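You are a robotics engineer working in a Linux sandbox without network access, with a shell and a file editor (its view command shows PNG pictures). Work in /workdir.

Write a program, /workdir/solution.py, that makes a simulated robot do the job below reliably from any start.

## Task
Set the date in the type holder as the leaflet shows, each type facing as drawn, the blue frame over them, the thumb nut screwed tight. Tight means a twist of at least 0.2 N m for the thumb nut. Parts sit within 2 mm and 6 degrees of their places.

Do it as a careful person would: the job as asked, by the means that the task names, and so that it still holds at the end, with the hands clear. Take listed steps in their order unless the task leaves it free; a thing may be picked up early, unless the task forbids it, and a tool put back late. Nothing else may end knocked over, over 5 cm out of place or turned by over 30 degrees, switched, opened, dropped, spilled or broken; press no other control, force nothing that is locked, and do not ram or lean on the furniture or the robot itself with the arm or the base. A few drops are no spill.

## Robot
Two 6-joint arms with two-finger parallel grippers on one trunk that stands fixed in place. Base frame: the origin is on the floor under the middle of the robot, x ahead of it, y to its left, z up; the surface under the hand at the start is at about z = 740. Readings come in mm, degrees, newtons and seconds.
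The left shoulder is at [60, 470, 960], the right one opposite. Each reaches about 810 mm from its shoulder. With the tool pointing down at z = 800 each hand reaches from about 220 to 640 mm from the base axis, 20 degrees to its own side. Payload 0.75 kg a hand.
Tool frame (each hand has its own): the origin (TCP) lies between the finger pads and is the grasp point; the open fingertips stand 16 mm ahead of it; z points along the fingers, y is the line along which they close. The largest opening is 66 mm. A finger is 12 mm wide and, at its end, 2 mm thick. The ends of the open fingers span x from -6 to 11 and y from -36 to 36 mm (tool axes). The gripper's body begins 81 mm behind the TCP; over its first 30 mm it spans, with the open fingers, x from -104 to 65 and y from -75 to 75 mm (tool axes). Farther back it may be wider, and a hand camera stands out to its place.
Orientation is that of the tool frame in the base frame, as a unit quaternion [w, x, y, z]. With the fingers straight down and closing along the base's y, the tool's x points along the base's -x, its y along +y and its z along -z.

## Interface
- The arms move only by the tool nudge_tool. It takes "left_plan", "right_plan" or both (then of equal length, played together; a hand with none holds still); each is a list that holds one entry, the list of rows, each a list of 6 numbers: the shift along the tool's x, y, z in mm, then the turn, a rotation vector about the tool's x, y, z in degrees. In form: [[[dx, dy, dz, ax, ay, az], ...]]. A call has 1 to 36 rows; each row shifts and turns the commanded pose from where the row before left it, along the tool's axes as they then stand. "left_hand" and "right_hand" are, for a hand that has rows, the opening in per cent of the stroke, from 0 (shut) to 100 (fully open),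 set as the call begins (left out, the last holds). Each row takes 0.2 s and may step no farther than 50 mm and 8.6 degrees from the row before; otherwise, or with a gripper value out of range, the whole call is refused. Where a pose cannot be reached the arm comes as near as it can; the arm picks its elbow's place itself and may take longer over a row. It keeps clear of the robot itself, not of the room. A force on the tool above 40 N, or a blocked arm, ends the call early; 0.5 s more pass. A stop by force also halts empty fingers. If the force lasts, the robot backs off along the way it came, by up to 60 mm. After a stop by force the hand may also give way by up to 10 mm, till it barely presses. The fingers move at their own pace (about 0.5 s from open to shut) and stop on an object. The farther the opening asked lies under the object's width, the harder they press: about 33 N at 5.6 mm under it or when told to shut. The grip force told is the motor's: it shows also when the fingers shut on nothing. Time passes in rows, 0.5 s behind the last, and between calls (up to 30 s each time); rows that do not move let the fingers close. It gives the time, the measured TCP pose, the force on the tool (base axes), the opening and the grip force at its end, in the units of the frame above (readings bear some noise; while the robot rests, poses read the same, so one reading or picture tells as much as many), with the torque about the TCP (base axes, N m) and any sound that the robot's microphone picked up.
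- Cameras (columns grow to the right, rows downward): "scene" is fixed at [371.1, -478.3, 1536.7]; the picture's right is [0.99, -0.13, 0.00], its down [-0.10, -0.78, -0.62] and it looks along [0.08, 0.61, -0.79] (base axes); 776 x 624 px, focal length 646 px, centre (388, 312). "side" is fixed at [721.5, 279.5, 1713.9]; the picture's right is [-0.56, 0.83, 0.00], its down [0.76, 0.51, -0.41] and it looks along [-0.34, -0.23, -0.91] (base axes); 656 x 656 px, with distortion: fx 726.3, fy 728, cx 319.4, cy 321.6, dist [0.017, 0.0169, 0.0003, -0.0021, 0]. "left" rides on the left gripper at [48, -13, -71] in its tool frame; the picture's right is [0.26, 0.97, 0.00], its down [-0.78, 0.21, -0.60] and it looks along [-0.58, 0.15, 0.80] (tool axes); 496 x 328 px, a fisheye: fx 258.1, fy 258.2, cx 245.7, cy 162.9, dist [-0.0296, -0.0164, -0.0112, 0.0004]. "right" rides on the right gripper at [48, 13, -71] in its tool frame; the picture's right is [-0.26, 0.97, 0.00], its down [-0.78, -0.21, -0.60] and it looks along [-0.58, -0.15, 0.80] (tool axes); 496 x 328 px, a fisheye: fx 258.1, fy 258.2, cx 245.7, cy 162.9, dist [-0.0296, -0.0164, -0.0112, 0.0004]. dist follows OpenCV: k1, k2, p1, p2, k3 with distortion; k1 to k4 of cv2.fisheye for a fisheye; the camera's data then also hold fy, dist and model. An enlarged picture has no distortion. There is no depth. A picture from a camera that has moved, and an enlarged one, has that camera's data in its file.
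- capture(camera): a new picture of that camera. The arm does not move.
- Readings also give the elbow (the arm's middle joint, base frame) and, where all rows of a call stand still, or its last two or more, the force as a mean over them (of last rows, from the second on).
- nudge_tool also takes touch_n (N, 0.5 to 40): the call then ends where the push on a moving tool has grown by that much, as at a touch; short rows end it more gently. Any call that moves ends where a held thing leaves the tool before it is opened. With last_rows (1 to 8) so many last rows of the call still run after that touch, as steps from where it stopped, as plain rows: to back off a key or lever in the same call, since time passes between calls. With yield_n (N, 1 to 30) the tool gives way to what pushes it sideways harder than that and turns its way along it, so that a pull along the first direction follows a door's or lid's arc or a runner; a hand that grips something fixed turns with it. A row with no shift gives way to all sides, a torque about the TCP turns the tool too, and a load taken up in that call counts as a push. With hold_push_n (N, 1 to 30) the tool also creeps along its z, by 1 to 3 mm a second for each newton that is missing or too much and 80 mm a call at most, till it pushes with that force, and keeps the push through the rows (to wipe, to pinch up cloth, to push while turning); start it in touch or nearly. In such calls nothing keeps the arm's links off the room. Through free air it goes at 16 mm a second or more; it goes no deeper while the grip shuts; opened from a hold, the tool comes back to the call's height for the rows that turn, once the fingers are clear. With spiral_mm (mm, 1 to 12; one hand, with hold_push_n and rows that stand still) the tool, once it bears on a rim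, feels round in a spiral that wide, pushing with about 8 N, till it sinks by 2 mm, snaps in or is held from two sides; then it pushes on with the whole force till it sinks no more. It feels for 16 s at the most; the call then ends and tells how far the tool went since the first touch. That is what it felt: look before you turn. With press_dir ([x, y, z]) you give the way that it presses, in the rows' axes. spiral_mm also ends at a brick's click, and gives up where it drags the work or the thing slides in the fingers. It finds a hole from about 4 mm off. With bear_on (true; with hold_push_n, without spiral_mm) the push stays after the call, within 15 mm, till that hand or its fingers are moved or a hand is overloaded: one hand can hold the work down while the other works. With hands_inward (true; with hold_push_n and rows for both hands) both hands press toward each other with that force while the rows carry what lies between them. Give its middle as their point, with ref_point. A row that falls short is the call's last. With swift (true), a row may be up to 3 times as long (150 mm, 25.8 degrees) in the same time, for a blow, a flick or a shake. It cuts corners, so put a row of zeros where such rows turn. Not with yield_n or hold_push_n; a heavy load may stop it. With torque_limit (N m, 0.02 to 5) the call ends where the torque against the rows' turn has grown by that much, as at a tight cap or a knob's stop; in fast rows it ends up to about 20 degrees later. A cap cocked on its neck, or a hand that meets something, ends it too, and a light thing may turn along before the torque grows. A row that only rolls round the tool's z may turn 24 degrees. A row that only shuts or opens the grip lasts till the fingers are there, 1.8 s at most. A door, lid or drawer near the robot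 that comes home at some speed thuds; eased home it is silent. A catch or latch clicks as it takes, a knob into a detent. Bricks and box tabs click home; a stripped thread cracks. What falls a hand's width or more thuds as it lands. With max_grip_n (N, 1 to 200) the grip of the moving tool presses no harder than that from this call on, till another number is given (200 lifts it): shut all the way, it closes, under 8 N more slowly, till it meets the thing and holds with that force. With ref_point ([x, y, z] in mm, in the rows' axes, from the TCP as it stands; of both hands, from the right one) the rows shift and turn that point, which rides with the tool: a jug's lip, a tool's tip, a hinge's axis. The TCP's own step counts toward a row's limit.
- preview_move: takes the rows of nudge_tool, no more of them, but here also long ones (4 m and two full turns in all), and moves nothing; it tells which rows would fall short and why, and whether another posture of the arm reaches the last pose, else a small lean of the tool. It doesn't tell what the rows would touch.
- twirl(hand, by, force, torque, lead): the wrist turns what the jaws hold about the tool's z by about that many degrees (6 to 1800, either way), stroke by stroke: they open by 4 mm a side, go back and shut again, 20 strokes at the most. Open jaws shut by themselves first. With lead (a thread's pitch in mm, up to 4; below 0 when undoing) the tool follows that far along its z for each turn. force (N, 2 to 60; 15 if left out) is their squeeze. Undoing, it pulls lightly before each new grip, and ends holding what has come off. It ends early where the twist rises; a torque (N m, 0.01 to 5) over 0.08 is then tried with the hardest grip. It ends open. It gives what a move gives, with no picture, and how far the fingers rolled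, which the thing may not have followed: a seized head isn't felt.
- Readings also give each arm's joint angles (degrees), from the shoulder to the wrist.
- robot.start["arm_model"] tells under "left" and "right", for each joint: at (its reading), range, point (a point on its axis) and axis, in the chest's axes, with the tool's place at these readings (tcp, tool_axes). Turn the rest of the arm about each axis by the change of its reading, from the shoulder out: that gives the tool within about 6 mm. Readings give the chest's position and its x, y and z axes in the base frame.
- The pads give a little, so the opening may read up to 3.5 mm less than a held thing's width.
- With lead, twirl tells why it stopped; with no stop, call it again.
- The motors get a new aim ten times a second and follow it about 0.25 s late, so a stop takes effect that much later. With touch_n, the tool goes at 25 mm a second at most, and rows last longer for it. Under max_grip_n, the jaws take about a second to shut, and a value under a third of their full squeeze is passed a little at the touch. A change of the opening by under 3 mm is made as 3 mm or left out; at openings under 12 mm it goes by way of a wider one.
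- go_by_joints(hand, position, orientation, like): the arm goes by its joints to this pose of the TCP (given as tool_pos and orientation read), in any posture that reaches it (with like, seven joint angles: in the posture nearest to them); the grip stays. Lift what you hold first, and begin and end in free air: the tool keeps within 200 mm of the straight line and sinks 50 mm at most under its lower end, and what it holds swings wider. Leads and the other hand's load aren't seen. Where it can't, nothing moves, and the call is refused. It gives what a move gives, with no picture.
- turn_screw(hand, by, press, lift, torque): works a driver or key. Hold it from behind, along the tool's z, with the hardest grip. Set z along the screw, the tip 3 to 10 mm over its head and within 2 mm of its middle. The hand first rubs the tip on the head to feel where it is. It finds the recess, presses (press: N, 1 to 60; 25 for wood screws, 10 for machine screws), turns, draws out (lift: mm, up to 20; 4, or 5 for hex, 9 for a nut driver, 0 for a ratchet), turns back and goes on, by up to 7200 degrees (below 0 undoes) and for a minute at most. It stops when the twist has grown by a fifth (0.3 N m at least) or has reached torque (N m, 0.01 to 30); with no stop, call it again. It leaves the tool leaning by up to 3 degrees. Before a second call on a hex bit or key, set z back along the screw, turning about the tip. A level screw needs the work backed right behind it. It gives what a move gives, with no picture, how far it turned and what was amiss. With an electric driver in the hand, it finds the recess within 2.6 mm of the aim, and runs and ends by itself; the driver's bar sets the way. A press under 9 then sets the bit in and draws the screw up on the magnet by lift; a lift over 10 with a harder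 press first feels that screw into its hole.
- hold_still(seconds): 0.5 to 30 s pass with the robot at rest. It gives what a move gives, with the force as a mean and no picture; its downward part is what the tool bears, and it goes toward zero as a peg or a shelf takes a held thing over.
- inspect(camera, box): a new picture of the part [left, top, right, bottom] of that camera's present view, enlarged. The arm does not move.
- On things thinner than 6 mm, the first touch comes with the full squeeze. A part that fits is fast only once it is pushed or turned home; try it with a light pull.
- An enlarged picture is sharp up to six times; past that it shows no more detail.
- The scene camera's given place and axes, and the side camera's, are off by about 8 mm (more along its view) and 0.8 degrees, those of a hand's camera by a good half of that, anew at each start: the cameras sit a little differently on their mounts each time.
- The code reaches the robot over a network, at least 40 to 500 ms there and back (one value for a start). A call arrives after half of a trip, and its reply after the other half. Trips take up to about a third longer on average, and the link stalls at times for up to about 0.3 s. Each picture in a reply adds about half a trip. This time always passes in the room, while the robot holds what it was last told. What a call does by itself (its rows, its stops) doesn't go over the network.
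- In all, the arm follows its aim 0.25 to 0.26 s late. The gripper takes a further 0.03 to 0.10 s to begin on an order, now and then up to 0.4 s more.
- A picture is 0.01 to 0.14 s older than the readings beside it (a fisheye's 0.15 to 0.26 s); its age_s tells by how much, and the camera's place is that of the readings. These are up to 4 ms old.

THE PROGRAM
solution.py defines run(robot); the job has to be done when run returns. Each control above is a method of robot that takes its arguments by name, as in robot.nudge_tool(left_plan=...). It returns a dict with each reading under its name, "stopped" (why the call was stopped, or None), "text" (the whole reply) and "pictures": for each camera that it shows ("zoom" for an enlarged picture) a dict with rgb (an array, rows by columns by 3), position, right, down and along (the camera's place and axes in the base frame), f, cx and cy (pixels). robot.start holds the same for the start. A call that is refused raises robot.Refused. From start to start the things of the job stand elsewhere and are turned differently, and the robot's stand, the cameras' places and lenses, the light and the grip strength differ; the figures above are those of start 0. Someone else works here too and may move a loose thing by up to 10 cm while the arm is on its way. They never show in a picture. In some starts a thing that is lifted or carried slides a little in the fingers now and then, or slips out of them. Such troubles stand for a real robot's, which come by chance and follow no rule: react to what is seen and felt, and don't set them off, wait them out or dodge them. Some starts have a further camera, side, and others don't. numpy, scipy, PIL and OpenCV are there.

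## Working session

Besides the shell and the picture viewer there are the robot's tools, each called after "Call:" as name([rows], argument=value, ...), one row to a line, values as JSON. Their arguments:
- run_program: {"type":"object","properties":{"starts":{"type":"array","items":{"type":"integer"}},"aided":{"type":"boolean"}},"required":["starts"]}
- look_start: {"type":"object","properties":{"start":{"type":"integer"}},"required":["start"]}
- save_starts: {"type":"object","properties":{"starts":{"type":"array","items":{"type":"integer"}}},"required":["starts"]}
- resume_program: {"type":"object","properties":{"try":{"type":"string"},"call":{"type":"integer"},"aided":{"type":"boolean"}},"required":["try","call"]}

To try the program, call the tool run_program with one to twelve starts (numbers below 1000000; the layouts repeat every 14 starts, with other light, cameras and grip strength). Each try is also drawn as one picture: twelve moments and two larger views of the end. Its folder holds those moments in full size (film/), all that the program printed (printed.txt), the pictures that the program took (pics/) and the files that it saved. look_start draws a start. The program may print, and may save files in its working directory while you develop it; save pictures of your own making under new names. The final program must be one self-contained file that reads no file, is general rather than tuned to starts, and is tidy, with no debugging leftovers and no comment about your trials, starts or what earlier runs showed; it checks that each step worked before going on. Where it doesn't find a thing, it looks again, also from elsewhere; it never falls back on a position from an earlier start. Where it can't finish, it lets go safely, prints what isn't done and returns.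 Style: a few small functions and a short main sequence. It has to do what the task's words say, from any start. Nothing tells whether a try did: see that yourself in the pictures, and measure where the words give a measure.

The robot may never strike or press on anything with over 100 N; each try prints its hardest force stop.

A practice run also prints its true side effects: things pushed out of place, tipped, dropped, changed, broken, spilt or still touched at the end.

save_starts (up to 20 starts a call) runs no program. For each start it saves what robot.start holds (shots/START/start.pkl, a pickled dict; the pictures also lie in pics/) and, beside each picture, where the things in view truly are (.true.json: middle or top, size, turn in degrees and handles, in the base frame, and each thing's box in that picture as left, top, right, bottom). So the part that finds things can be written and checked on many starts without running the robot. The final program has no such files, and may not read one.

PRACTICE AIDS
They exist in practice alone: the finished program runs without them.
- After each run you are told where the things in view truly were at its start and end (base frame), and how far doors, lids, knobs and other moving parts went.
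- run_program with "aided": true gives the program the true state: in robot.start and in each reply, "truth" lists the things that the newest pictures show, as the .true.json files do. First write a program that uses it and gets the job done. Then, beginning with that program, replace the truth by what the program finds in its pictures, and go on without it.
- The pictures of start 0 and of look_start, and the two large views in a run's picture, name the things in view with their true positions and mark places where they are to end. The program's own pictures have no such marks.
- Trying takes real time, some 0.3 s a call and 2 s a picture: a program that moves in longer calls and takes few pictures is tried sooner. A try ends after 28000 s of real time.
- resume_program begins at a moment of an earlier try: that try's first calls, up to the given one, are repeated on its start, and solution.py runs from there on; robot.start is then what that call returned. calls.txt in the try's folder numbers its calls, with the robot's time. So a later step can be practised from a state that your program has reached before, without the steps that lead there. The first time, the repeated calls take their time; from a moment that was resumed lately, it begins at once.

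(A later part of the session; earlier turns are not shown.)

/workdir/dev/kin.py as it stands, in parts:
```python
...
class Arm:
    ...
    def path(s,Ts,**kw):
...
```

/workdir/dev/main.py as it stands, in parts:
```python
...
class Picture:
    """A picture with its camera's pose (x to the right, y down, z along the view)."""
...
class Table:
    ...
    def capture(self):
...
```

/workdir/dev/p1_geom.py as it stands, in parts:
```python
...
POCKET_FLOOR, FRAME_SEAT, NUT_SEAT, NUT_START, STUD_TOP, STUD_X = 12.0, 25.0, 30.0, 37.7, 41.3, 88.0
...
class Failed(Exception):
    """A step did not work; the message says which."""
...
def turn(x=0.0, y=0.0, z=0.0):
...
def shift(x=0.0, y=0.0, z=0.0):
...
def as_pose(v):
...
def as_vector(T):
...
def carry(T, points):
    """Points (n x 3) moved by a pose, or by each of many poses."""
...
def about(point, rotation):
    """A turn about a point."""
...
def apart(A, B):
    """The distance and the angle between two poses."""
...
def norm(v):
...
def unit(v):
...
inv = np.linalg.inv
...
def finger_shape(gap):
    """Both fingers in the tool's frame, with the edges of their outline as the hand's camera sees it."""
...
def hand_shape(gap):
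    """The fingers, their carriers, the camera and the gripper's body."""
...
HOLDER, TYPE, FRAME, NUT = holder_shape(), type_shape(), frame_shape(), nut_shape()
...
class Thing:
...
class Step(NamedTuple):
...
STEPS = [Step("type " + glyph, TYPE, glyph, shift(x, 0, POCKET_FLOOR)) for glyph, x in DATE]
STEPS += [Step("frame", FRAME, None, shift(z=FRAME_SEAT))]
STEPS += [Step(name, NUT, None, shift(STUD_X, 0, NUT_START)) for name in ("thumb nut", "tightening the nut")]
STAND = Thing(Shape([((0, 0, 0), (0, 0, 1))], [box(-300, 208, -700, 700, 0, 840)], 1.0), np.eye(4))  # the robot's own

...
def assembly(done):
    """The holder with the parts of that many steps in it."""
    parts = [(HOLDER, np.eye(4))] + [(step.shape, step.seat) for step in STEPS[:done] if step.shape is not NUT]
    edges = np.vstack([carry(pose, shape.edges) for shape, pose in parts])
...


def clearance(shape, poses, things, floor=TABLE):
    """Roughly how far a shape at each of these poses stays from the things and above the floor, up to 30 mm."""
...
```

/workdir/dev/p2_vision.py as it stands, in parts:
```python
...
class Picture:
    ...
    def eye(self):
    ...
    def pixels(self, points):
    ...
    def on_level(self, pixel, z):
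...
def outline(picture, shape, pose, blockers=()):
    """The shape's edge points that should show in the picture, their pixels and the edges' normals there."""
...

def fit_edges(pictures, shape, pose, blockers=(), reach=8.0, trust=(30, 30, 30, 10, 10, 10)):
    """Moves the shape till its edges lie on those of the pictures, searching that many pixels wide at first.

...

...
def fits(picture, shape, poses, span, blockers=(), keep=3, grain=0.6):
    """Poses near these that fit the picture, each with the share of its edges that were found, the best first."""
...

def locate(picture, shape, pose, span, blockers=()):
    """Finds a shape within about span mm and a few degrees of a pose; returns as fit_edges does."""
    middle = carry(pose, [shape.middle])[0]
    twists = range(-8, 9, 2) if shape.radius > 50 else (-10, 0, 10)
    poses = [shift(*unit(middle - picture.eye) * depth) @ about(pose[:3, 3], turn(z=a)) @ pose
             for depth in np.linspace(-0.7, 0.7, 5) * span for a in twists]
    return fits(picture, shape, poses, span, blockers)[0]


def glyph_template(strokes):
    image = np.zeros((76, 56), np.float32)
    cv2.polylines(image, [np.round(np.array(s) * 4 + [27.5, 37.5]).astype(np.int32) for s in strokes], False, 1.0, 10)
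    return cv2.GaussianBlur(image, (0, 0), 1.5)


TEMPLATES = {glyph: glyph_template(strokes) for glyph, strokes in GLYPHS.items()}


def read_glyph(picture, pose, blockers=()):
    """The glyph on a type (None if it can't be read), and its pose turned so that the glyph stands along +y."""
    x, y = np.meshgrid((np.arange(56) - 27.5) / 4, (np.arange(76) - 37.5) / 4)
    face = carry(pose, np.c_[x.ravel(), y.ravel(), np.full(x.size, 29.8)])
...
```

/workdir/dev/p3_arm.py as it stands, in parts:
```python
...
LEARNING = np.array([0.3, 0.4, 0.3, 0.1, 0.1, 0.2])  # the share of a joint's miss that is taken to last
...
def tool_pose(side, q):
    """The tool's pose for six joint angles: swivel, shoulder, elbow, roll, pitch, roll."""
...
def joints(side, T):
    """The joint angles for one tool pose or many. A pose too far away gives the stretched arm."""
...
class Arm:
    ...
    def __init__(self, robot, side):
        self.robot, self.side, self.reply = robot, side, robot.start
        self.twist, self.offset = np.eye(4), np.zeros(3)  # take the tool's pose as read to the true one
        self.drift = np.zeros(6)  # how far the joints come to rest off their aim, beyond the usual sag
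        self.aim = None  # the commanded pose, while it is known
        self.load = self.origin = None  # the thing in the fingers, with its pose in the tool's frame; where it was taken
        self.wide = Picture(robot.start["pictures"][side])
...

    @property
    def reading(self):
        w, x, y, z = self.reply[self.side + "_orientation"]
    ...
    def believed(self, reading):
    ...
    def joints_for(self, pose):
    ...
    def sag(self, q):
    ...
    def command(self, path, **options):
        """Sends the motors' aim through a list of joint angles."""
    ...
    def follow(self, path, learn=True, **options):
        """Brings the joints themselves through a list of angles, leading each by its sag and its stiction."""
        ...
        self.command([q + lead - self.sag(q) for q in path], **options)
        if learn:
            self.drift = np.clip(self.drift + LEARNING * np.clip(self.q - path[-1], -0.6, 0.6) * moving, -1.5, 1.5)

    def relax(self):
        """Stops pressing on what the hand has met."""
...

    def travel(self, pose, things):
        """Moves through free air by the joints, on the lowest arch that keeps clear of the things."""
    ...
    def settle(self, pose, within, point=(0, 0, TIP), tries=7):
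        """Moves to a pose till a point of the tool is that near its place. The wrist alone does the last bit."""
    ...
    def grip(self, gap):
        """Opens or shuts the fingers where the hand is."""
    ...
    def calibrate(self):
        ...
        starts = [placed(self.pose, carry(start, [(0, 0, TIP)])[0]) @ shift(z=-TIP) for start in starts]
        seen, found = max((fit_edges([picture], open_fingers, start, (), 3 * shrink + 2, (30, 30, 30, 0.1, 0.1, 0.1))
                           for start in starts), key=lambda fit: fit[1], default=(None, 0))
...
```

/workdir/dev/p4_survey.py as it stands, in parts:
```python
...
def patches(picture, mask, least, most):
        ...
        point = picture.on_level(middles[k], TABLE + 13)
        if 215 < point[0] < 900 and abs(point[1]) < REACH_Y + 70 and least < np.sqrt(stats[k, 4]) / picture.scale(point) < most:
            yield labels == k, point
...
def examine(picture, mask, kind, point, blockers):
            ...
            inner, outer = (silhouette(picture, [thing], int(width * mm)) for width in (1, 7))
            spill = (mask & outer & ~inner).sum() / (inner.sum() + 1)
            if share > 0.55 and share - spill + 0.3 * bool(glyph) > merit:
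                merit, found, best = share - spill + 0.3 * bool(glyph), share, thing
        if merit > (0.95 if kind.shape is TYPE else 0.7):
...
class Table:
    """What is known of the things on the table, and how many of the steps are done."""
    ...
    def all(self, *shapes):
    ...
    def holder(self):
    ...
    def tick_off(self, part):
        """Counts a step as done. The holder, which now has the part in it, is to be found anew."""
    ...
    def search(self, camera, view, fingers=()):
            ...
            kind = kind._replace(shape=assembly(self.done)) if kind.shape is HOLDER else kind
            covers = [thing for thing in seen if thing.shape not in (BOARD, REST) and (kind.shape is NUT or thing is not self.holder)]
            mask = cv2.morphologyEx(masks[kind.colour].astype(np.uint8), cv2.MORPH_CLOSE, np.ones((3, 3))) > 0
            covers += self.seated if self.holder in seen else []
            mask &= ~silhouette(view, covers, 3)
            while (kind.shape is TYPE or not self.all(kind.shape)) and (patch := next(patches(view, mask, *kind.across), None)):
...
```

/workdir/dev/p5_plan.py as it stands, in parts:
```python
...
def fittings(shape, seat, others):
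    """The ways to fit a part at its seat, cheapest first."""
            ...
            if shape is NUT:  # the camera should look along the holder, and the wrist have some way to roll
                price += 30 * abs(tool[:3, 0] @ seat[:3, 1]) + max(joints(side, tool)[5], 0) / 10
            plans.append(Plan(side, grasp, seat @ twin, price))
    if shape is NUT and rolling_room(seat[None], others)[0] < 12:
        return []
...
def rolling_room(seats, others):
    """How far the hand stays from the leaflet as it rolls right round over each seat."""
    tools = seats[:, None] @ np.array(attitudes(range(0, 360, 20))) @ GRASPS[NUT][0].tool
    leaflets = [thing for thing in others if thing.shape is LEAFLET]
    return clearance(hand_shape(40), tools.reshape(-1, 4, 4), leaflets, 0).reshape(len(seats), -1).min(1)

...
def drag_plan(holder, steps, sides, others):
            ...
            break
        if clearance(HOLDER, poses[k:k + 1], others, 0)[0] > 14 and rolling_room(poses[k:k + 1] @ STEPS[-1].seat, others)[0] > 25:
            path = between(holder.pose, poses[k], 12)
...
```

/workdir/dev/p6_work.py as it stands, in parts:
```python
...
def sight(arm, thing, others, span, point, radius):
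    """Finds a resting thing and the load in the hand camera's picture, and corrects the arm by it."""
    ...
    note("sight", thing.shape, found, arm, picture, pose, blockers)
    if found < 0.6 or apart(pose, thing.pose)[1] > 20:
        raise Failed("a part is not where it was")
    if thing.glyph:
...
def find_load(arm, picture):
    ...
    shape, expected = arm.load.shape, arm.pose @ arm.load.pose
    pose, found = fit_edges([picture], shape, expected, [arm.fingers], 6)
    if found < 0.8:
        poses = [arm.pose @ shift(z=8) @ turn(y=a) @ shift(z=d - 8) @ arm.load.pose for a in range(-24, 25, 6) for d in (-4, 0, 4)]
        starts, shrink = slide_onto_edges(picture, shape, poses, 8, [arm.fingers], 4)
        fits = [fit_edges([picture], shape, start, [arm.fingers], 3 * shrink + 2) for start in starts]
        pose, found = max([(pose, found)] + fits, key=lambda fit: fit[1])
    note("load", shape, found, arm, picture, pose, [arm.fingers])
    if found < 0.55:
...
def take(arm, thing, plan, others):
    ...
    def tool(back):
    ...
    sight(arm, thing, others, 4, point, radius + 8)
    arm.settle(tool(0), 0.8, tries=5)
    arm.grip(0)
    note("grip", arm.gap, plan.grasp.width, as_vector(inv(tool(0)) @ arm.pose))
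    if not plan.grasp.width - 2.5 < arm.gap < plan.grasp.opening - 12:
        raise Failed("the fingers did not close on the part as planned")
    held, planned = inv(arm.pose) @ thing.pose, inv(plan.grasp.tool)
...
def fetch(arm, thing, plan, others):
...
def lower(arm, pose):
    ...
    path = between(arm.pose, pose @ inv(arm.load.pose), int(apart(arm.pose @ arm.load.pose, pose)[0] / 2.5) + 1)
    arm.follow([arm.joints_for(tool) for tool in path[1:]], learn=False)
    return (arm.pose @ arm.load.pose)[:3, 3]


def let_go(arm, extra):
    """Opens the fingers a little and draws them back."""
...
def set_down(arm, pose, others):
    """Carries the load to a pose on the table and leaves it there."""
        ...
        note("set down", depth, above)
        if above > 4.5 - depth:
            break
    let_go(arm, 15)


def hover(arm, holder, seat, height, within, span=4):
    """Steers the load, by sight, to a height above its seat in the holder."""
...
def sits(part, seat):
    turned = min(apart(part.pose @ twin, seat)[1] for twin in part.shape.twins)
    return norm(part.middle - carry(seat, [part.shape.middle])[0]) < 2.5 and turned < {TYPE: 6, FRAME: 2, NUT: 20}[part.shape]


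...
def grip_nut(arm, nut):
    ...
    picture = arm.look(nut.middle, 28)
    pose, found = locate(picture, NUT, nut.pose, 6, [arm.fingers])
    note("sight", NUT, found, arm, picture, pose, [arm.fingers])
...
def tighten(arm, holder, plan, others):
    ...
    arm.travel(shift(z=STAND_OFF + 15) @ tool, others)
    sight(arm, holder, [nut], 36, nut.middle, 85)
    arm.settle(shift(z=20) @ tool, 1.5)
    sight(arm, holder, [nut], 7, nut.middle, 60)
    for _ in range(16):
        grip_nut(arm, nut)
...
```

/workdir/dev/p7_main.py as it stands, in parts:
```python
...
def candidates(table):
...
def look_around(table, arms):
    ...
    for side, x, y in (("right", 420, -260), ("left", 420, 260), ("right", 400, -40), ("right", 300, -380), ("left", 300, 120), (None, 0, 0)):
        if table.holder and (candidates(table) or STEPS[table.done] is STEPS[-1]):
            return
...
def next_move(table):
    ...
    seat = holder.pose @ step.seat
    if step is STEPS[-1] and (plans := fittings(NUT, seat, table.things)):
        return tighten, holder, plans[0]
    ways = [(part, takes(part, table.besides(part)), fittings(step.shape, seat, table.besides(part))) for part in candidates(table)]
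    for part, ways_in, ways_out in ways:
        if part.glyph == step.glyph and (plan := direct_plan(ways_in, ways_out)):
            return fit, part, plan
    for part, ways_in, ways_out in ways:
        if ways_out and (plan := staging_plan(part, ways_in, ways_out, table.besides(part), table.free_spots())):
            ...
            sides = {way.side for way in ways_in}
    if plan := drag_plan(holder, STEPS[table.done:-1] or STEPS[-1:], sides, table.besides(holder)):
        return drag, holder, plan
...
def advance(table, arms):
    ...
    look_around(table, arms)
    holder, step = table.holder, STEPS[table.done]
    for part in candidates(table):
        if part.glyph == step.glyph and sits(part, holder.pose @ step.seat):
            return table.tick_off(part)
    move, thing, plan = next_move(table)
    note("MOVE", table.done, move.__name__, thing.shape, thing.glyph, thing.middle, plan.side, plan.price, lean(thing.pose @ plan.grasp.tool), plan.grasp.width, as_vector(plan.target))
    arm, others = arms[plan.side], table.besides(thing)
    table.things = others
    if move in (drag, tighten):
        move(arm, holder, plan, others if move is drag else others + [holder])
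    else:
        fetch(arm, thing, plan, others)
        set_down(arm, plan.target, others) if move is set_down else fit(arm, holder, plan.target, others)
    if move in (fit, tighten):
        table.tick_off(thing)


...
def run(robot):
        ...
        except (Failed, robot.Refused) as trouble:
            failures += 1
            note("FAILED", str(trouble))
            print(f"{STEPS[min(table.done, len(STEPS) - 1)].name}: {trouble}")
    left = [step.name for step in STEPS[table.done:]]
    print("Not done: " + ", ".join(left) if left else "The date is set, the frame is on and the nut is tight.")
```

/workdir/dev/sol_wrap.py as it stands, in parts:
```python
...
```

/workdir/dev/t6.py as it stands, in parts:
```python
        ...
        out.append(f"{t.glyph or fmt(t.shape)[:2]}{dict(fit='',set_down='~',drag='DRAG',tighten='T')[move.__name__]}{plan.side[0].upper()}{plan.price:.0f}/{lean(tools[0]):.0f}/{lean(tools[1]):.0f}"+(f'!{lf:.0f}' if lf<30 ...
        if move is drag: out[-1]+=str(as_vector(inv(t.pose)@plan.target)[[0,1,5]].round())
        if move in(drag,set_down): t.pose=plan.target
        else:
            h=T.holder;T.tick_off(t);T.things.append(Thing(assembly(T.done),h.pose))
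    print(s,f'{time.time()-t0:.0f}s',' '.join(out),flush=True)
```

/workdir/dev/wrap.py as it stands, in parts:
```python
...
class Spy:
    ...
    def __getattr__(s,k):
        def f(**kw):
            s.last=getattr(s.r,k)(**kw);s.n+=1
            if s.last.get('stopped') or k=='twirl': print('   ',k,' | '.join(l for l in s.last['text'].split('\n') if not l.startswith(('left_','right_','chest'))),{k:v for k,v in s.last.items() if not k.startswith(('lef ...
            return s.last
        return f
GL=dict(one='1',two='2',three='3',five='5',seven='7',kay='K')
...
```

Call:
resume_program(try="024_start20", call=489, aided=true)

```text
start 20: the program ran to its end; ended at 799 s after 19 calls; force stops 0; side effects: date nut is still touched; picture: runs/027_start20/film.png
truly, at the start (base frame, mm): type holder middle [417.0, 153.0, 761.0], turned -178.0 degrees; figure one type middle [438.0, 33.0, 755.0], turned -66.0 degrees; letter kay type middle [297.0, -36.0, 755.0], turned -87.0 degrees; figure two type middle [616.0, -165.0, 755.0], turned -132.0 degrees; figure seven type middle [336.0, -131.0, 755.0], turned -86.0 degrees; figure two type middle [553.0, 19.0, 755.0], turned 106.0 degrees; blue clamp frame middle [440.0, 383.0, 758.0], turned -96.0 degrees; thumb nut middle [512.0, 89.0, 746.0], turned 104.0 degrees; figure five type middle [476.0, -126.0, 763.0], turned -90.0 degrees; type board middle [505.0, -195.0, 744.0], turned -90.0 degrees; figure three type middle [534.0, -195.0, 763.0], turned -90.0 degrees; frame rest middle [440.0, 383.0, 748.0], turned -96.0 degrees; blue dosing cup middle [515.0, 570.0, 758.0], turned -90.0 degrees; steel hopper middle [625.0, 550.0, 786.0], turned -90.0 degrees; blue dosing cup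 middle [440.0, 615.0, 758.0], turned -90.0 degrees
truly, at the end (base frame, mm): type holder middle [431.0, 144.0, 761.0], turned -178.0 degrees; figure one type middle [399.0, 143.0, 767.0], turned -179.0 degrees; letter kay type middle [443.0, 144.0, 767.0], turned -178.0 degrees; figure two type middle [354.0, 142.0, 767.0], turned -178.0 degrees; figure seven type middle [372.0, 142.0, 767.0], turned -178.0 degrees; figure two type middle [418.0, 144.0, 767.0], turned -178.0 degrees; blue clamp frame middle [398.0, 143.0, 768.0], turned 2.0 degrees; thumb nut middle [311.0, 143.0, 787.0], turned -6.0 degrees; frame rest middle [440.0, 383.0, 748.0], turned -96.0 degrees; figure five type middle [476.0, -126.0, 763.0], turned -90.0 degrees; type board middle [505.0, -195.0, 744.0], turned -90.0 degrees; figure three type middle [534.0, -195.0, 763.0], turned -90.0 degrees
[  2.2   5.  -57. ]
[4.8 2.6 0. ]
start [312.6 136.9 795.7] F [-1.  -0.9  2.2] T -0.05 gap 25.5 None [([310.0, 140.0, 784.0], -147.0, 174)] []
level [312.2 138.9 787.6] F [ 4.5 -6.5 -2.3] T 0.0 gap 25.5 None [([310.0, 141.0, 777.0], -147.0, 178)] []
down [312.3 139.  787.6] F [ 2.4 -5.6 -0.5] T 0.03 gap 25.5 None [([310.0, 141.0, 777.0], -147.0, 179)] []
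down [312.4 138.9 787.6] F [ 2.1 -3.4  2. ] T 0.02 gap 25.5 None [([310.0, 141.0, 777.0], -147.0, 179)] []
turn [311.6 137.  787.4] F [-1.2 -4.7  0.2] T 0.06 gap 25.5 None [([311.0, 141.0, 776.0], 141.0, 179)] []
turn [309.5 137.2 787.6] F [-1.1 -3.9  2.2] T 0.09 gap 25.5 None [([311.0, 140.0, 777.0], 69.0, 179)] []
turn [309.2 138.7 787.4] F [-2.1 -2.3  3.9] T 0.1 gap 25.5 None [([311.0, 140.0, 776.0], -4.0, 179)] []
pull [309.4 139.9 787.6] F [ 1.5 -5.2 -4.2] T 0.04 gap 25.5 None [([311.0, 141.0, 777.0], -4.0, 179)] []
pull [308.6 140.1 791.8] F [ 0.9 -4.1 -6. ] T 0.01 gap 25.5 None [([310.0, 141.0, 781.0], -4.0, 179)] []
pull [308.5 140.8 798.3] F [ 0.3 -2.3 -4.2] T 0.05 gap 25.2 None [([310.0, 142.0, 787.0], -6.0, 179)] []
```

```bash
cd /workdir; cat > solution.py <<'EOF'
import sys;sys.path.insert(0,'/workdir/dev')
from wrap import *
def show(robot,tag,r):
    c=robot.capture(camera='scene');t=c['truth'];t=t['things'] if isinstance(t,dict) else t
    print(tag,np.array(r['left_tool_pos']),'F',np.array(r['left_contact_force']),'T',r['left_ft_torque'][2],r.get('stopped'),[ (x['centre'],x['yaw'],x.get('tilt')) for x in t if x['name']=='thumb nut'])
def run(robot):
    v=np.array([4.8,2.6,0]);P=np.array([1,0,17.])
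    r=robot.nudge_tool(left_plan=[[[0,0,-1.7,0,0,0]]*4]);show(robot,'up',r)
    row=as_vector(about(P,turn(*v/4))).tolist()
    r=robot.nudge_tool(left_plan=[[row]*4]);show(robot,'level',r)
    for k in range(5):
        r=robot.nudge_tool(left_plan=[[[0,0,0.8,0,0,0]]*3]);show(robot,'down',r)
    for k in range(2):
        r=robot.nudge_tool(left_plan=[[[0,0,1.25*8/360,0,0,8]]*9],torque_limit=0.2);show(robot,'turn',r)
    for k in range(3):
        r=robot.nudge_tool(left_plan=[[[0,0,-1.5,0,0,0]]*4]);show(robot,'pull',r)
EOF
```

```text
(no output)
```

Call:
resume_program(try="024_start20", call=489, aided=true)

```text
start 20: the program ran to its end; ended at 801 s after 24 calls; force stops 0; side effects: date nut is still touched; picture: runs/028_start20/film.png
truly, at the start (base frame, mm): type holder middle [417.0, 153.0, 761.0], turned -178.0 degrees; figure one type middle [438.0, 33.0, 755.0], turned -66.0 degrees; letter kay type middle [297.0, -36.0, 755.0], turned -87.0 degrees; figure two type middle [616.0, -165.0, 755.0], turned -132.0 degrees; figure seven type middle [336.0, -131.0, 755.0], turned -86.0 degrees; figure two type middle [553.0, 19.0, 755.0], turned 106.0 degrees; blue clamp frame middle [440.0, 383.0, 758.0], turned -96.0 degrees; thumb nut middle [512.0, 89.0, 746.0], turned 104.0 degrees; figure five type middle [476.0, -126.0, 763.0], turned -90.0 degrees; type board middle [505.0, -195.0, 744.0], turned -90.0 degrees; figure three type middle [534.0, -195.0, 763.0], turned -90.0 degrees; frame rest middle [440.0, 383.0, 748.0], turned -96.0 degrees; blue dosing cup middle [515.0, 570.0, 758.0], turned -90.0 degrees; steel hopper middle [625.0, 550.0, 786.0], turned -90.0 degrees; blue dosing cup middle [440.0, 615.0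, 758.0], turned -90.0 degrees
truly, at the end (base frame, mm): type holder middle [431.0, 144.0, 761.0], turned -178.0 degrees; figure one type middle [399.0, 143.0, 767.0], turned -179.0 degrees; letter kay type middle [443.0, 144.0, 767.0], turned -179.0 degrees; figure two type middle [354.0, 142.0, 767.0], turned -179.0 degrees; figure seven type middle [372.0, 143.0, 767.0], turned -178.0 degrees; figure two type middle [418.0, 144.0, 767.0], turned -179.0 degrees; blue clamp frame middle [398.0, 144.0, 768.0], turned 2.0 degrees; thumb nut middle [310.0, 141.0, 787.0], turned 69.0 degrees; frame rest middle [440.0, 383.0, 748.0], turned -96.0 degrees; figure five type middle [476.0, -126.0, 763.0], turned -90.0 degrees; type board middle [505.0, -195.0, 744.0], turned -90.0 degrees; figure three type middle [534.0, -195.0, 763.0], turned -90.0 degrees
up [312.  137.5 795.4] F [ 1.2 -1.9 -3.2] T -0.12 None [([310.0, 140.0, 784.0], -147.0, 174)]
level [312.  138.8 793.3] F [ 3.7 -7.3 -3.5] T 0.08 None [([310.0, 141.0, 782.0], -147.0, 178)]
down [312.  138.8 793. ] F [ 3.8 -6.4 -2.8] T 0.06 None [([310.0, 141.0, 782.0], -147.0, 178)]
down [312.6 139.1 792.7] F [ 1.6 -1.2 -0.3] T 0.04 None [([311.0, 141.0, 782.0], -147.0, 179)]
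down [312.4 139.1 791.8] F [ 1.3 -4.3  1. ] T 0.03 None [([310.0, 141.0, 781.0], -147.0, 179)]
down [312.8 138.8 791.3] F [-1.1 -1.4  2.7] T 0.06 None [([311.0, 140.0, 780.0], -147.0, 179)]
down [312.7 138.8 790.6] F [-0.1 -1.3  2.8] T 0.05 None [([311.0, 140.0, 780.0], -147.0, 179)]
turn [311.4 137.1 789.2] F [-1.4 -3.3  1.8] T 0.11 None [([311.0, 141.0, 778.0], 141.0, 179)]
turn [309.5 137.  788.1] F [-2.8 -0.1  0.9] T 0.06 None [([311.0, 140.0, 777.0], 69.0, 179)]
pull [309.2 137.7 788.2] F [ 0.1 -4.9 -4.1] T 0.11 None [([311.0, 141.0, 777.0], 69.0, 178)]
pull [308.6 138.3 790.8] F [ 1.4 -7.4 -6.6] T 0.05 None [([310.0, 141.0, 780.0], 69.0, 178)]
pull [308.8 138.4 797.6] F [ 2.2 -6.4 -6. ] T 0.13 None [([310.0, 141.0, 786.0], 69.0, 178)]
```

```bash
cd /workdir/dev; cp -r /workdir/dev /tmp/dev_bak1; python3 - <<'EOF'
import re
def sub(f,a,b):
    s=open(f).read();assert s.count(a)==1,(f,a,s.count(a));open(f,'w').write(s.replace(a,b))
# ---- vision
s=open('p2_vision.py').read()
a=s.index('def locate(');b=s.index('def glyph_template')
s=s[:a]+'''def locate(picture, shape, pose, span, blockers=()):
    """Finds a resting shape within about span mm and a few degrees of a pose; returns as fit_edges does."""
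    anchor = [np.vstack([outline(picture, shape, pose)[0], shape.middle]).mean(0)]
    middle = carry(pose, anchor)[0]

    def change(fit):
        return np.r_[carry(fit[0], anchor)[0] - middle, as_vector(fit[0] @ inv(pose))[3:]]

    twists = range(-8, 9, 2) if shape.radius > 50 else (-10, 0, 10)
    poses = [shift(*unit(middle - picture.eye) * depth) @ about(middle, turn(z=a)) @ pose
             for depth in np.linspace(-0.7, 0.7, 5) * span for a in twists]
    found, places = fits(picture, shape, poses, span, blockers, 3 if span < 10 else 6), []
    for step in map(change, found[:] if span >= 10 else ()):  # a long slide distorts the view, so it only points the way
        place = picture.on_level(picture.pixels(middle + step[:3]), middle[2])
        if len(places) < 3 and all(norm(place - other) > 6 for other in places):
            places.append(place)
            found.append(locate(picture, shape, shift(*place - middle) @ about(middle, turn(z=step[5])) @ pose, 9, blockers))
    return max(found, key=lambda fit: fit[1] - np.sum(np.square(change(fit) / (120, 120, 40, 25, 25, 80))))


'''+s[b:]
open('p2_vision.py','w').write(s)
# ---- arm
sub('p3_arm.py','''        if learn:
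            self.drift = np.clip(self.drift + LEARNING * np.clip(self.q - path[-1], -0.6, 0.6) * moving, -1.5, 1.5)
''','''        miss = self.q - path[-1]
        if np.abs(miss).max() > 2.5:  # a row may have fallen short
            self.aim = None
        elif learn:
            self.drift = np.clip(self.drift + LEARNING * np.clip(miss, -0.6, 0.6) * moving, -1.5, 1.5)
''')
sub('p3_arm.py','''        self.twist, self.offset = np.eye(4), np.zeros(3)  # take the tool's pose as read to the true one
        self.drift = np.zeros(6)  # how far the joints come to rest off their aim, beyond the usual sag
        self.aim = None  # the commanded pose, while it is known
''','''        self.forget()
''')
sub('p3_arm.py','''    @property
    def reading(self):''','''    def forget(self):
        self.twist, self.offset = np.eye(4), np.zeros(3)  # take the tool's pose as read to the true one
        self.drift = np.zeros(6)  # how far the joints come to rest off their aim, beyond the usual sag
        self.aim = None  # the commanded pose, while it is known

    @property
    def reading(self):''')
sub('p3_arm.py','''        self.twist, self.offset = np.eye(4), np.zeros(3)
        self.travel(tool_pose(self.side, [80 if self.side == "right" else -80, -30, 135, 0, 75, 0]), things)
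''','''        self.travel(self.believed(tool_pose(self.side, [80 if self.side == "right" else -80, -30, 135, 0, 75, 0])), things)
''')
sub('p3_arm.py','''    def travel(self, pose, things):''','''    def haul(self, poses):
        """Goes through poses against friction, leading on by as much as the arm lags at the end."""
        path = np.array([self.joints_for(pose) for pose in poses])
        self.command([q - self.sag(q) for q in path])
        for _ in range(4):
            if apart(self.pose, poses[-1])[0] > 6:
                aim, lag = joints(self.side, self.aim), path[-1] - self.q
                self.command([aim + lag * share for share in np.linspace(0.1, 0.7, 5)])
        self.relax()

    def travel(self, pose, things):''')
# ---- work
sub('p6_work.py','''    if found < 0.6 or apart(pose, thing.pose)[1] > 20:
''','''    if found < 0.6 or apart(pose, thing.pose)[1] > 20 or abs(Thing(thing.shape, pose).middle - thing.middle)[2] > 20:
''')
sub('p6_work.py','''    pose, found = fit_edges([picture], shape, expected, [arm.fingers], 6)
    if found < 0.8:
''','''    pose, found = fit_edges([picture], shape, expected, [arm.fingers], 7, LEVEL if shape is NUT else FREE)
    if found < (0.7 if shape is NUT else 0.8):
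''')
sub('p6_work.py','''        fits = [fit_edges([picture], shape, start, [arm.fingers], 3 * shrink + 2) for start in starts]
        pose, found = max([(pose, found)] + fits, key=lambda fit: fit[1])
''','''        slipped = [fit_edges([picture], shape, start, [arm.fingers], 3 * shrink + 2) for start in starts]
        pose, found = max([fit for fit in slipped if fit[1] > found + 0.06], key=lambda fit: fit[1], default=(pose, found))
''')
sub('p2_vision.py','def fit_edges(pictures, shape, pose, blockers=(), reach=8.0, trust=(30, 30, 30, 10, 10, 10)):','''FREE, LEVEL, PARALLEL = (30, 30, 30, 10, 10, 10), (30, 30, 30, 0.02, 0.02, 10), (30, 30, 30, 0.1, 0.1, 0.1)


def fit_edges(pictures, shape, pose, blockers=(), reach=8.0, trust=FREE):''')
sub('p3_arm.py','3 * shrink + 2, (30, 30, 30, 0.1, 0.1, 0.1))','3 * shrink + 2, PARALLEL)')
sub('p6_work.py','''    arm.settle(tool(0), 0.8, tries=5)
    arm.grip(0)
''','''    arm.settle(tool(0), 0.8, tries=5)
    if apart(arm.pose, tool(0))[0] > 9:
        raise Failed("the hand did not get to the part")
    arm.grip(0)
''')
sub('p6_work.py','''        if above > 4.5 - depth:
            break
    let_go(arm, 15)
''','''        if above > 4.5 - depth:
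            break
    if above > 14:
        raise Failed("the part did not come down on the table")
    let_go(arm, 15)
''')
sub('p6_work.py','''    arm.follow([arm.joints_for(tool) for tool in path[1:]], learn=False)
    let_go(arm, 18)
''','''    arm.haul(path[1:])
    note("dragged", apart(arm.pose, path[-1]))
    let_go(arm, 18)
''')
sub('p6_work.py','''    turned = min(apart(part.pose @ twin, seat)[1] for twin in part.shape.twins)
    return norm(part.middle - carry(seat, [part.shape.middle])[0]) < 2.5 and turned < {TYPE: 6, FRAME: 2, NUT: 20}[part.shape]
''','''    """Whether a part is in its seat. The nut may be anywhere along the stud."""
    within, angle = {TYPE: (2.5, 6), FRAME: (2.5, 2), NUT: (12, 25)}[part.shape]
    turned = min(apart(part.pose @ twin, seat)[1] for twin in part.shape.twins)
    return norm(part.middle - Thing(part.shape, seat).middle) < within and turned < angle
''')
sub('p6_work.py','''    sight(arm, holder, [nut], 36, nut.middle, 85)
    arm.settle(shift(z=20) @ tool, 1.5)
    sight(arm, holder, [nut], 7, nut.middle, 60)
''','''    point = carry(holder.pose, [(STUD_X / 2, 0, FRAME_SEAT)])[0]
    sight(arm, holder, [nut], 36, point, 110)
    arm.settle(shift(z=20) @ tool, 1.5)
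    sight(arm, holder, [nut], 7, point, 80)
''')
# ---- plan
sub('p5_plan.py','price += 30 * abs(tool[:3, 0] @ seat[:3, 1]) + max(joints(side, tool)[5], 0) / 10','price += 20 * (1 - tool[:3, 0] @ seat[:3, 0]) + max(joints(side, tool)[5], 0) / 20')
sub('p5_plan.py','rolling_room(seat[None], others)[0] < 12:','rolling_room(seat[None], others)[0] < 3:')
sub('p5_plan.py','''    """How far the hand stays from the leaflet as it rolls right round over each seat."""''','''    """How far the hand stays from the stand, and from near the leaflet, as it rolls right round over each seat."""''')
sub('p5_plan.py','''    leaflets = [thing for thing in others if thing.shape is LEAFLET]
    return clearance(hand_shape(40)''','''    leaflets = [Thing(LEAFLET, thing.pose @ shift(y=-10)) for thing in others if thing.shape is LEAFLET]
    return clearance(hand_shape(40)''')
sub('p5_plan.py','STEPS[-1].seat, others)[0] > 25:','STEPS[-1].seat, others)[0] > 14:')
# ---- survey
sub('p4_survey.py','''            covers = [thing for thing in seen if thing.shape not in (BOARD, REST) and (kind.shape is NUT or thing is not self.holder)]
            mask = cv2.morphologyEx(masks[kind.colour].astype(np.uint8), cv2.MORPH_CLOSE, np.ones((3, 3))) > 0
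            covers += self.seated if self.holder in seen else []
''','''            covers = [thing for thing in seen + (self.seated if self.holder in seen else []) if thing.shape not in (BOARD, REST)]
            if kind.shape is not NUT or STEPS[self.done].shape is NUT:  # it may lie on the holder
                covers = [thing for thing in covers if thing is not self.holder and thing.shape not in (FRAME, NUT)]
            mask = cv2.morphologyEx(masks[kind.colour].astype(np.uint8), cv2.MORPH_CLOSE, np.ones((3, 3))) > 0
''')
sub('p4_survey.py','215 < point[0] < 900','215 < point[0] < 800')
sub('p4_survey.py','''            spill = (mask & outer & ~inner).sum() / (inner.sum() + 1)
            if share > 0.55 and share''','''            spill = (mask & outer & ~inner).sum() / (inner.sum() + 1)
            filled = kind.shape is not NUT or (mask & inner).sum() > 0.55 * inner.sum()
            if filled and share > 0.55 and share''')
# ---- main
sub('p7_main.py','''    holder, step = table.holder, STEPS[table.done]
    for part in candidates(table):
        if part.glyph == step.glyph and sits(part, holder.pose @ step.seat):
            return table.tick_off(part)
''','''    holder, step = table.holder, STEPS[table.done]
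    for part in candidates(table):
        seated = part.glyph == step.glyph and sits(part, holder.pose @ step.seat)
        if seated and step is not STEPS[-1]:
            return table.tick_off(part)
        if not seated and step is STEPS[-1]:
            table.done -= 1
            raise Failed("the nut has come off the stud")
''')
sub('p7_main.py','''    if step is STEPS[-1] and (plans := fittings(NUT, seat, table.things)):''','''    if step is STEPS[-1] and (plans := fittings(NUT, seat, [thing for thing in table.things if thing.shape is not NUT])):''')
sub('p7_main.py','''            failures += 1
''','''            failures += 1
            for arm in arms.values():
                arm.forget()
''')
EOF
grep -n "seated" p4_survey.py
```

```text
114:    def seated(self):
142:            covers = [thing for thing in seen + (self.seated if self.holder in seen else []) if thing.shape not in (BOARD, REST)]
175:            twins = [old for old in self.things + self.seated if old.shape is new.shape and old not in seen
```

```bash
cd /workdir/dev; python3 - <<'EOF'
def sub(f,a,b):
    s=open(f).read();assert s.count(a)==1,(f,a,s.count(a));open(f,'w').write(s.replace(a,b))
sub('p4_survey.py','''            if kind.shape is not NUT or STEPS[self.done].shape is NUT:  # it may lie on the holder
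                covers = [thing for thing in covers if thing is not self.holder and thing.shape not in (FRAME, NUT)]
''','''            if kind.shape is not NUT or STEPS[self.done].shape is NUT:  # it may lie on the holder
                covers = [thing for thing in covers if thing is not self.holder and (thing.shape is not FRAME or kind.shape is FRAME)]
''')
sub('p1_geom.py','''STEPS += [Step("frame", FRAME, None, shift(z=FRAME_SEAT))]
STEPS += [Step(name, NUT, None, shift(STUD_X, 0, NUT_START)) for name in ("thumb nut", "tightening the nut")]
''','''STEPS += [Step("frame", FRAME, None, shift(z=FRAME_SEAT)), Step("thumb nut", NUT, None, shift(STUD_X, 0, NUT_START))]
''')
sub('p1_geom.py',' for step in STEPS[:done] if step.shape is not NUT]',' for step in STEPS[:done]]')
sub('p6_work.py','''    within, angle = {TYPE: (2.5, 6), FRAME: (2.5, 2), NUT: (12, 25)}[part.shape]''','''    within, angle = {TYPE: (2.5, 6), FRAME: (2.5, 2), NUT: (16, 45)}[part.shape]''')
sub('p6_work.py','locate(picture, NUT, nut.pose, 6, [arm.fingers])','locate(picture, NUT, nut.pose, 8, [arm.fingers])')
sub('p7_main.py','''        if table.holder and (candidates(table) or STEPS[table.done] is STEPS[-1]):''','''        if table.holder and candidates(table):''')
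sub('p7_main.py','''    if step is STEPS[-1] and (plans := fittings(NUT, seat, [thing for thing in table.things if thing.shape is not NUT])):
        return tighten, holder, plans[0]
''','')
sub('p7_main.py','''    for part, ways_in, ways_out in ways:
        if part.glyph == step.glyph and (plan''','''    for part, ways_in, ways_out in ways:
        if ways_out and sits(part, seat) and step.shape is NUT:
            return tighten, part, ways_out[0]
        if part.glyph == step.glyph and (plan''')
sub('p7_main.py','STEPS[table.done:-1] or STEPS[-1:]','STEPS[table.done:]')
sub('p7_main.py','''        seated = part.glyph == step.glyph and sits(part, holder.pose @ step.seat)
        if seated and step is not STEPS[-1]:
            return table.tick_off(part)
        if not seated and step is STEPS[-1]:
            table.done -= 1
            raise Failed("the nut has come off the stud")
''','''        if step.shape is not NUT and part.glyph == step.glyph and sits(part, holder.pose @ step.seat):
            return table.tick_off(part)
''')
sub('p7_main.py','''    if move in (drag, tighten):
        move(arm, holder, plan, others if move is drag else others + [holder])
    else:
        fetch(arm, thing, plan, others)
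        set_down(arm, plan.target, others) if move is set_down else fit(arm, holder, plan.target, others)
    if move in (fit, tighten):
        table.tick_off(thing)
''','''    if move is drag:
        return drag(arm, holder, plan, others)
    if move is not tighten:
        fetch(arm, thing, plan, others)
        if move is set_down:
            return set_down(arm, plan.target, others)
        fit(arm, holder, plan.target, others)
    if step.shape is NUT:
        tighten(arm, holder, plan, others)
    table.tick_off(thing)
''')
s=open('wrap.py').read()
s=s.replace('''            if s.last.get('stopped') or k=='twirl': print('   ',k,' | '.join(l for l in s.last['text'].split('\\n') if not l.startswith(('left_','right_','chest'))),{k:v for k,v in s.last.items() if not k.startswith(('left_','right_','chest','text','pict','truth','time'))},file=LOG,flush=True)
''','''            odd=[l for l in s.last['text'].split('\\n') if l and not l.startswith(('left_','right_','chest','time_s','left joints allow','right joints allow','stops so far'))]
            if odd and k not in('capture','inspect'): print(f'[{s.n}] REPLY',k,' | '.join(odd)[:300],file=LOG,flush=True)
''')
s+='''
import hashlib
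REC=[None]
def sid(sh):
    if id(sh) in NAMES: return NAMES[id(sh)]
    for d in range(8):
        if assembly(d) is sh: return ('assembly',d)
    for g in range(70):
        if finger_shape(g) is sh: return ('finger_shape',g)
def unsid(n): return getattr(main,n) if isinstance(n,str) else getattr(main,n[0])(n[1])
def record(kind,P,sh,T,span,bl,res):
    REC[0]=REC[0] or open('rec.pkl','wb')
    pickle.dump(dict(kind=kind,n=ROBOT[0].n,o=N[0]+1,h=hashlib.md5(np.ascontiguousarray(P.rgb).tobytes()).hexdigest(),cam=P.pose,shape=sid(sh),pose=T,span=span,bl=[(sid(b.shape),b.pose) for b in bl],res=res),REC[0]);REC[0].flush()
_locate=main.locate;DEPTH=[0]
def locate_rec(P,sh,T,span,bl=()):
    DEPTH[0]+=1
    try: res=_locate(P,sh,T,span,bl)
    finally: DEPTH[0]-=1
    if ROBOT[0] and not DEPTH[0]: record('locate',P,sh,T,span,bl,res)
    return res
main.locate=locate_rec
_find_load=main.find_load
def find_load_rec(arm,P):
    if ROBOT[0]: record('load',P,arm.load.shape,arm.pose@arm.load.pose,0,[arm.fingers],None)
    before=arm.load.pose;res=_find_load(arm,P);d=as_vector(arm.load.pose@inv(before));d[:3]=carry(arm.load.pose,[arm.load.shape.middle])[0]-carry(before,[arm.load.shape.middle])[0]
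    if norm(d[:3])>2.5 or norm(d[3:])>3.5: note('SLID',d)
    return res
main.find_load=find_load_rec
_tick=Table.tick_off
def tick(s,part): _tick(s,part);note('DONE',s.done)
Table.tick_off=tick
'''
open('wrap.py','w').write(s)
EOF
python3 build.py; cp sol_wrap.py ../solution.py
cat > u1.py <<'EOF'
import os;os.chdir('/tmp/w')
from s0 import *
d=pic(source('/workdir/runs/024_start29/o090_sight.jpg'));P=Picture(d)
T=as_pose(np.array([587.6,-314.5,740,0,0,153.5]));t0=time.time()
p,f=locate(P,TYPE,T,36);print(as_vector(p)-as_vector(T),f,time.time()-t0)
R='/workdir/runs/024_start20/';ims=[]
for o in ('o120_sight','o121_sight','o139_sight'):
    f=source(R+o+'.jpg');i=cv2.imread(f);ov=cv2.imread(R+o+'.jpg')
    m=(ov[...,2].astype(int)-ov[...,1]>90);ys,xs=np.nonzero(m);c=int(xs.mean()),int(ys.mean());h=135
    sl=np.s_[max(c[1]-h,0):c[1]+h,max(c[0]-h,0):c[0]+h]
    g=(np.clip((i/255.)**0.5*1.5-0.3,0,1)*255).astype(np.uint8)
    ims.append(cv2.resize(g[sl],None,fx=1.4,fy=1.4,interpolation=cv2.INTER_CUBIC))
tiles(ims,3,'a.png')
EOF
python3 u1.py; timeout 500 python3 t6.py 2>&1 | tail -30 | cut -c1-250
```

```text
[21.6 12.7 -6.5 -3.7  1.9  4.9] 0.9806451612903225 0.18213129043579102
Traceback (most recent call last):
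  File "/workdir/dev/t6.py", line 16, in <module>
    try: move,t,plan=next_move(T)
                     ~~~~~~~~~^^^
  File "/workdir/dev/main.py", line 1349, in next_move
    step, holder, sides = STEPS[table.done], table.holder, SHOULDER
                          ~~~~~^^^^^^^^^^^^
IndexError: list index out of range
```

View /workdir/v/a.png

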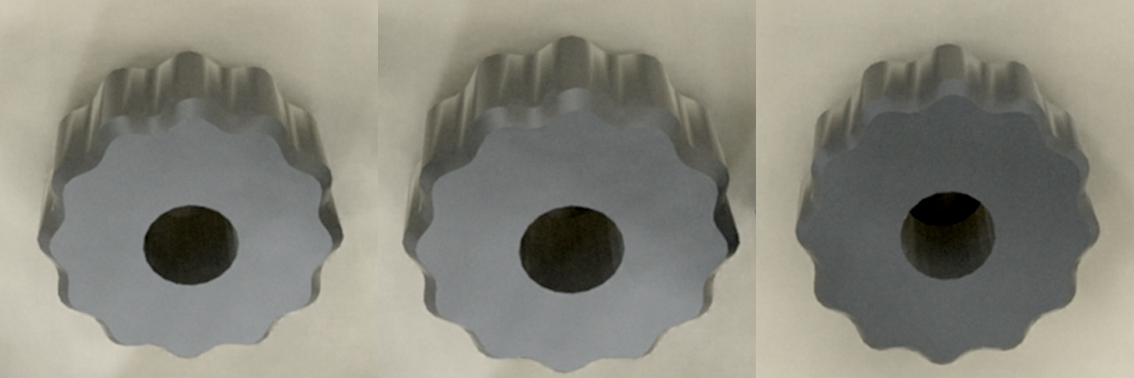

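```bash
cd /workdir/dev; cat t6.py; sed -i 's/T.done<8/T.done<7/; s/T.done < 8/T.done<7/' t6.py; timeout 560 python3 t6.py 2>&1 | tail -30 | cut -c1-250
```

```text
from s0 import *
import sys
LEAF=[(784,116,-76),(719,-41,-88),(790,10,-94.5),(755,-130,-94),(775,48,-82),(807,155,-108),(777,108,-86),(797,-29,-102),(782,60,-98),(746,25,-85),(744,49,-72),(858,-25,-77),(810,0,-97.5),(774,58,-94)]
def world(s):
    T=Table(None);x,y,a=LEAF[s];T.things=known(s)+[Thing(LEAFLET,shift(x,y,TABLE)@turn(z=a))]
    T.all(HOLDER)[0].shape=assembly(0)
    def spots():
        g=true_spots(T.things);return g[((g[:,0]-270)%30==0)|((g[:,1]+400)%30==5)][::1]
    T.free_spots=spots
    return T
if __name__=='__main__':
  for s in (map(int,sys.argv[1:]) if sys.argv[1:] else range(14)):
    T=world(s);out=[];t0=time.time();L=T.all(LEAFLET)
    for _ in range(25):
        if T.done==8: break
        try: move,t,plan=next_move(T)
        except Failed: out.append(f'NOWAY{T.done}');break
        tools=np.array([(t.pose if move is not tighten else plan.target)@plan.grasp.tool,plan.target@plan.grasp.tool])
        lf=clearance(hand_shape(40),tools,L,0).min()
        out.append(f"{t.glyph or fmt(t.shape)[:2]}{dict(fit='',set_down='~',drag='DRAG',tighten='T')[move.__name__]}{plan.side[0].upper()}{plan.price:.0f}/{lean(tools[0]):.0f}/{lean(tools[1]):.0f}"+(f'!{lf:.0f}' if lf<30 else ''))
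        if move is drag: out[-1]+=str(as_vector(inv(t.pose)@plan.target)[[0,1,5]].round())
        if move in(drag,set_down): t.pose=plan.target
        else:
            h=T.holder;T.tick_off(t);T.things.append(Thing(assembly(T.done),h.pose))
    print(s,f'{time.time()-t0:.0f}s',' '.join(out),flush=True)
Traceback (most recent call last):
  File "/workdir/dev/t6.py", line 16, in <module>
    try: move,t,plan=next_move(T)
                     ~~~~~~~~~^^^
  File "/workdir/dev/main.py", line 1349, in next_move
    step, holder, sides = STEPS[table.done], table.holder, SHOULDER
                          ~~~~~^^^^^^^^^^^^
IndexError: list index out of range
```

```bash
cd /workdir/dev; sed -i 's/T.done==8/T.done==7/' t6.py; timeout 560 python3 t6.py 2>&1 | tail -30 | cut -c1-250
```

```text
0 16s 2R42/10/10 7L19/0/0 1~R32/10/10!29 1L15/0/0 2~R60/30/30 2L19/0/0 K~R8/0/0 KL5/0/0 FRL46/0/0 NU~L126/30/30 NUR40/0/0!19
1 16s 2L24/0/0!11 7~R25/0/0 7L19/0/0 1~R26/0/0 1L15/0/0 2~R29/0/0 2L19/0/0 K~R72/50/50 KL5/0/0 FRL46/0/0 NU~L53/10/10 NUL16/0/0
2 9s 2~R38/20/20 2L5/0/0 7~R37/0/0 7L20/0/0 1~L109/40/40 1L15/0/0 2~R33/0/0 2L31/10/10 KR39/20/20 FRL20/0/0 NUL18/0/0
3 19s 2~R13/0/0 2L5/0/0 7~R33/10/10 7L19/0/0 1~R41/10/10!24 1L15/0/0 2~R30/0/0 2L19/0/0 K~R21/0/0 KL9/0/0!26 FRL46/0/0 NU~R67/20/20 NUL16/0/0
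4 18s 2R5/0/0 7~L50/40/40 7L19/0/0 1R22/0/0!23 2R28/0/0!23 KR13/0/0!23 FRL52/0/0!24 NU~L81/30/30 NUR12/0/0
5 12s 2L5/0/0 7L44/10/10 1~L62/30/30 1L15/0/0 2~R47/30/30 2L19/0/0 K~R11/0/0 KL5/0/0 FRL46/0/0 shDRAGL4/0/0[-16. -30.   0.] NUL12/0/0
6 21s 2~R30/20/20!27 2L5/0/0 7~R24/0/0 7L19/0/0 1L19/0/0 2~L46/40/40 2L19/0/0 KL25/0/0!11 FRL46/0/0 NU~L60/10/10 NUL23/0/0!19
7 11s 2R5/0/0 7~L55/40/40 7R20/0/0 1~R45/40/40 1R15/0/0 2R20/0/0 K~R40/40/40 KR5/0/0 FRL98/20/20 NUL17/0/0
8 21s 2~R35/20/20 2L5/0/0 7~R51/30/30!30 7L19/0/0 1L48/20/20 2~R33/0/0!29 2L23/0/0 K~R45/40/40 KL5/0/0 FRL46/0/0 NU~L68/20/20 NUL17/0/0
9 17s 2R26/0/0 7~R66/40/40!29 7R29/0/0 1R26/0/0 2~R46/20/20 2L22/0/0 KR23/0/0 FRL46/0/0 NU~L83/20/20 NUR24/0/0
10 9s 2L5/0/0 7~R28/0/0 7L19/0/0 1~R21/0/0 1L15/0/0 2L44/10/10!17 K~R22/10/10 KL5/0/0 FRL46/0/0 NUL22/0/0!20
11 12s shDRAGL53/30/30[-170.   69.   12.] 2~R17/0/0 2L5/0/0 7~R26/0/0 7L19/0/0 1~R50/40/40 1L15/0/0 2~R161/50/50 2L19/0/0 K~R9/0/0 KL5/0/0 FRL49/0/0 NUL19/0/0
12 8s 2~R27/20/20 2R5/0/0 7R20/0/0 1R28/10/10 2~L78/40/40 2L19/0/0 KR62/20/20 FRL85/20/20 NUL23/0/0!19
13 12s 2R22/10/10!29 7~R57/30/30!26 7R31/10/10 1R15/0/0 2R20/0/0 KR32/0/0!11 shDRAGR21/0/0[-80.  85.  36.] FRL78/2/3 NUL17/0/0
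```

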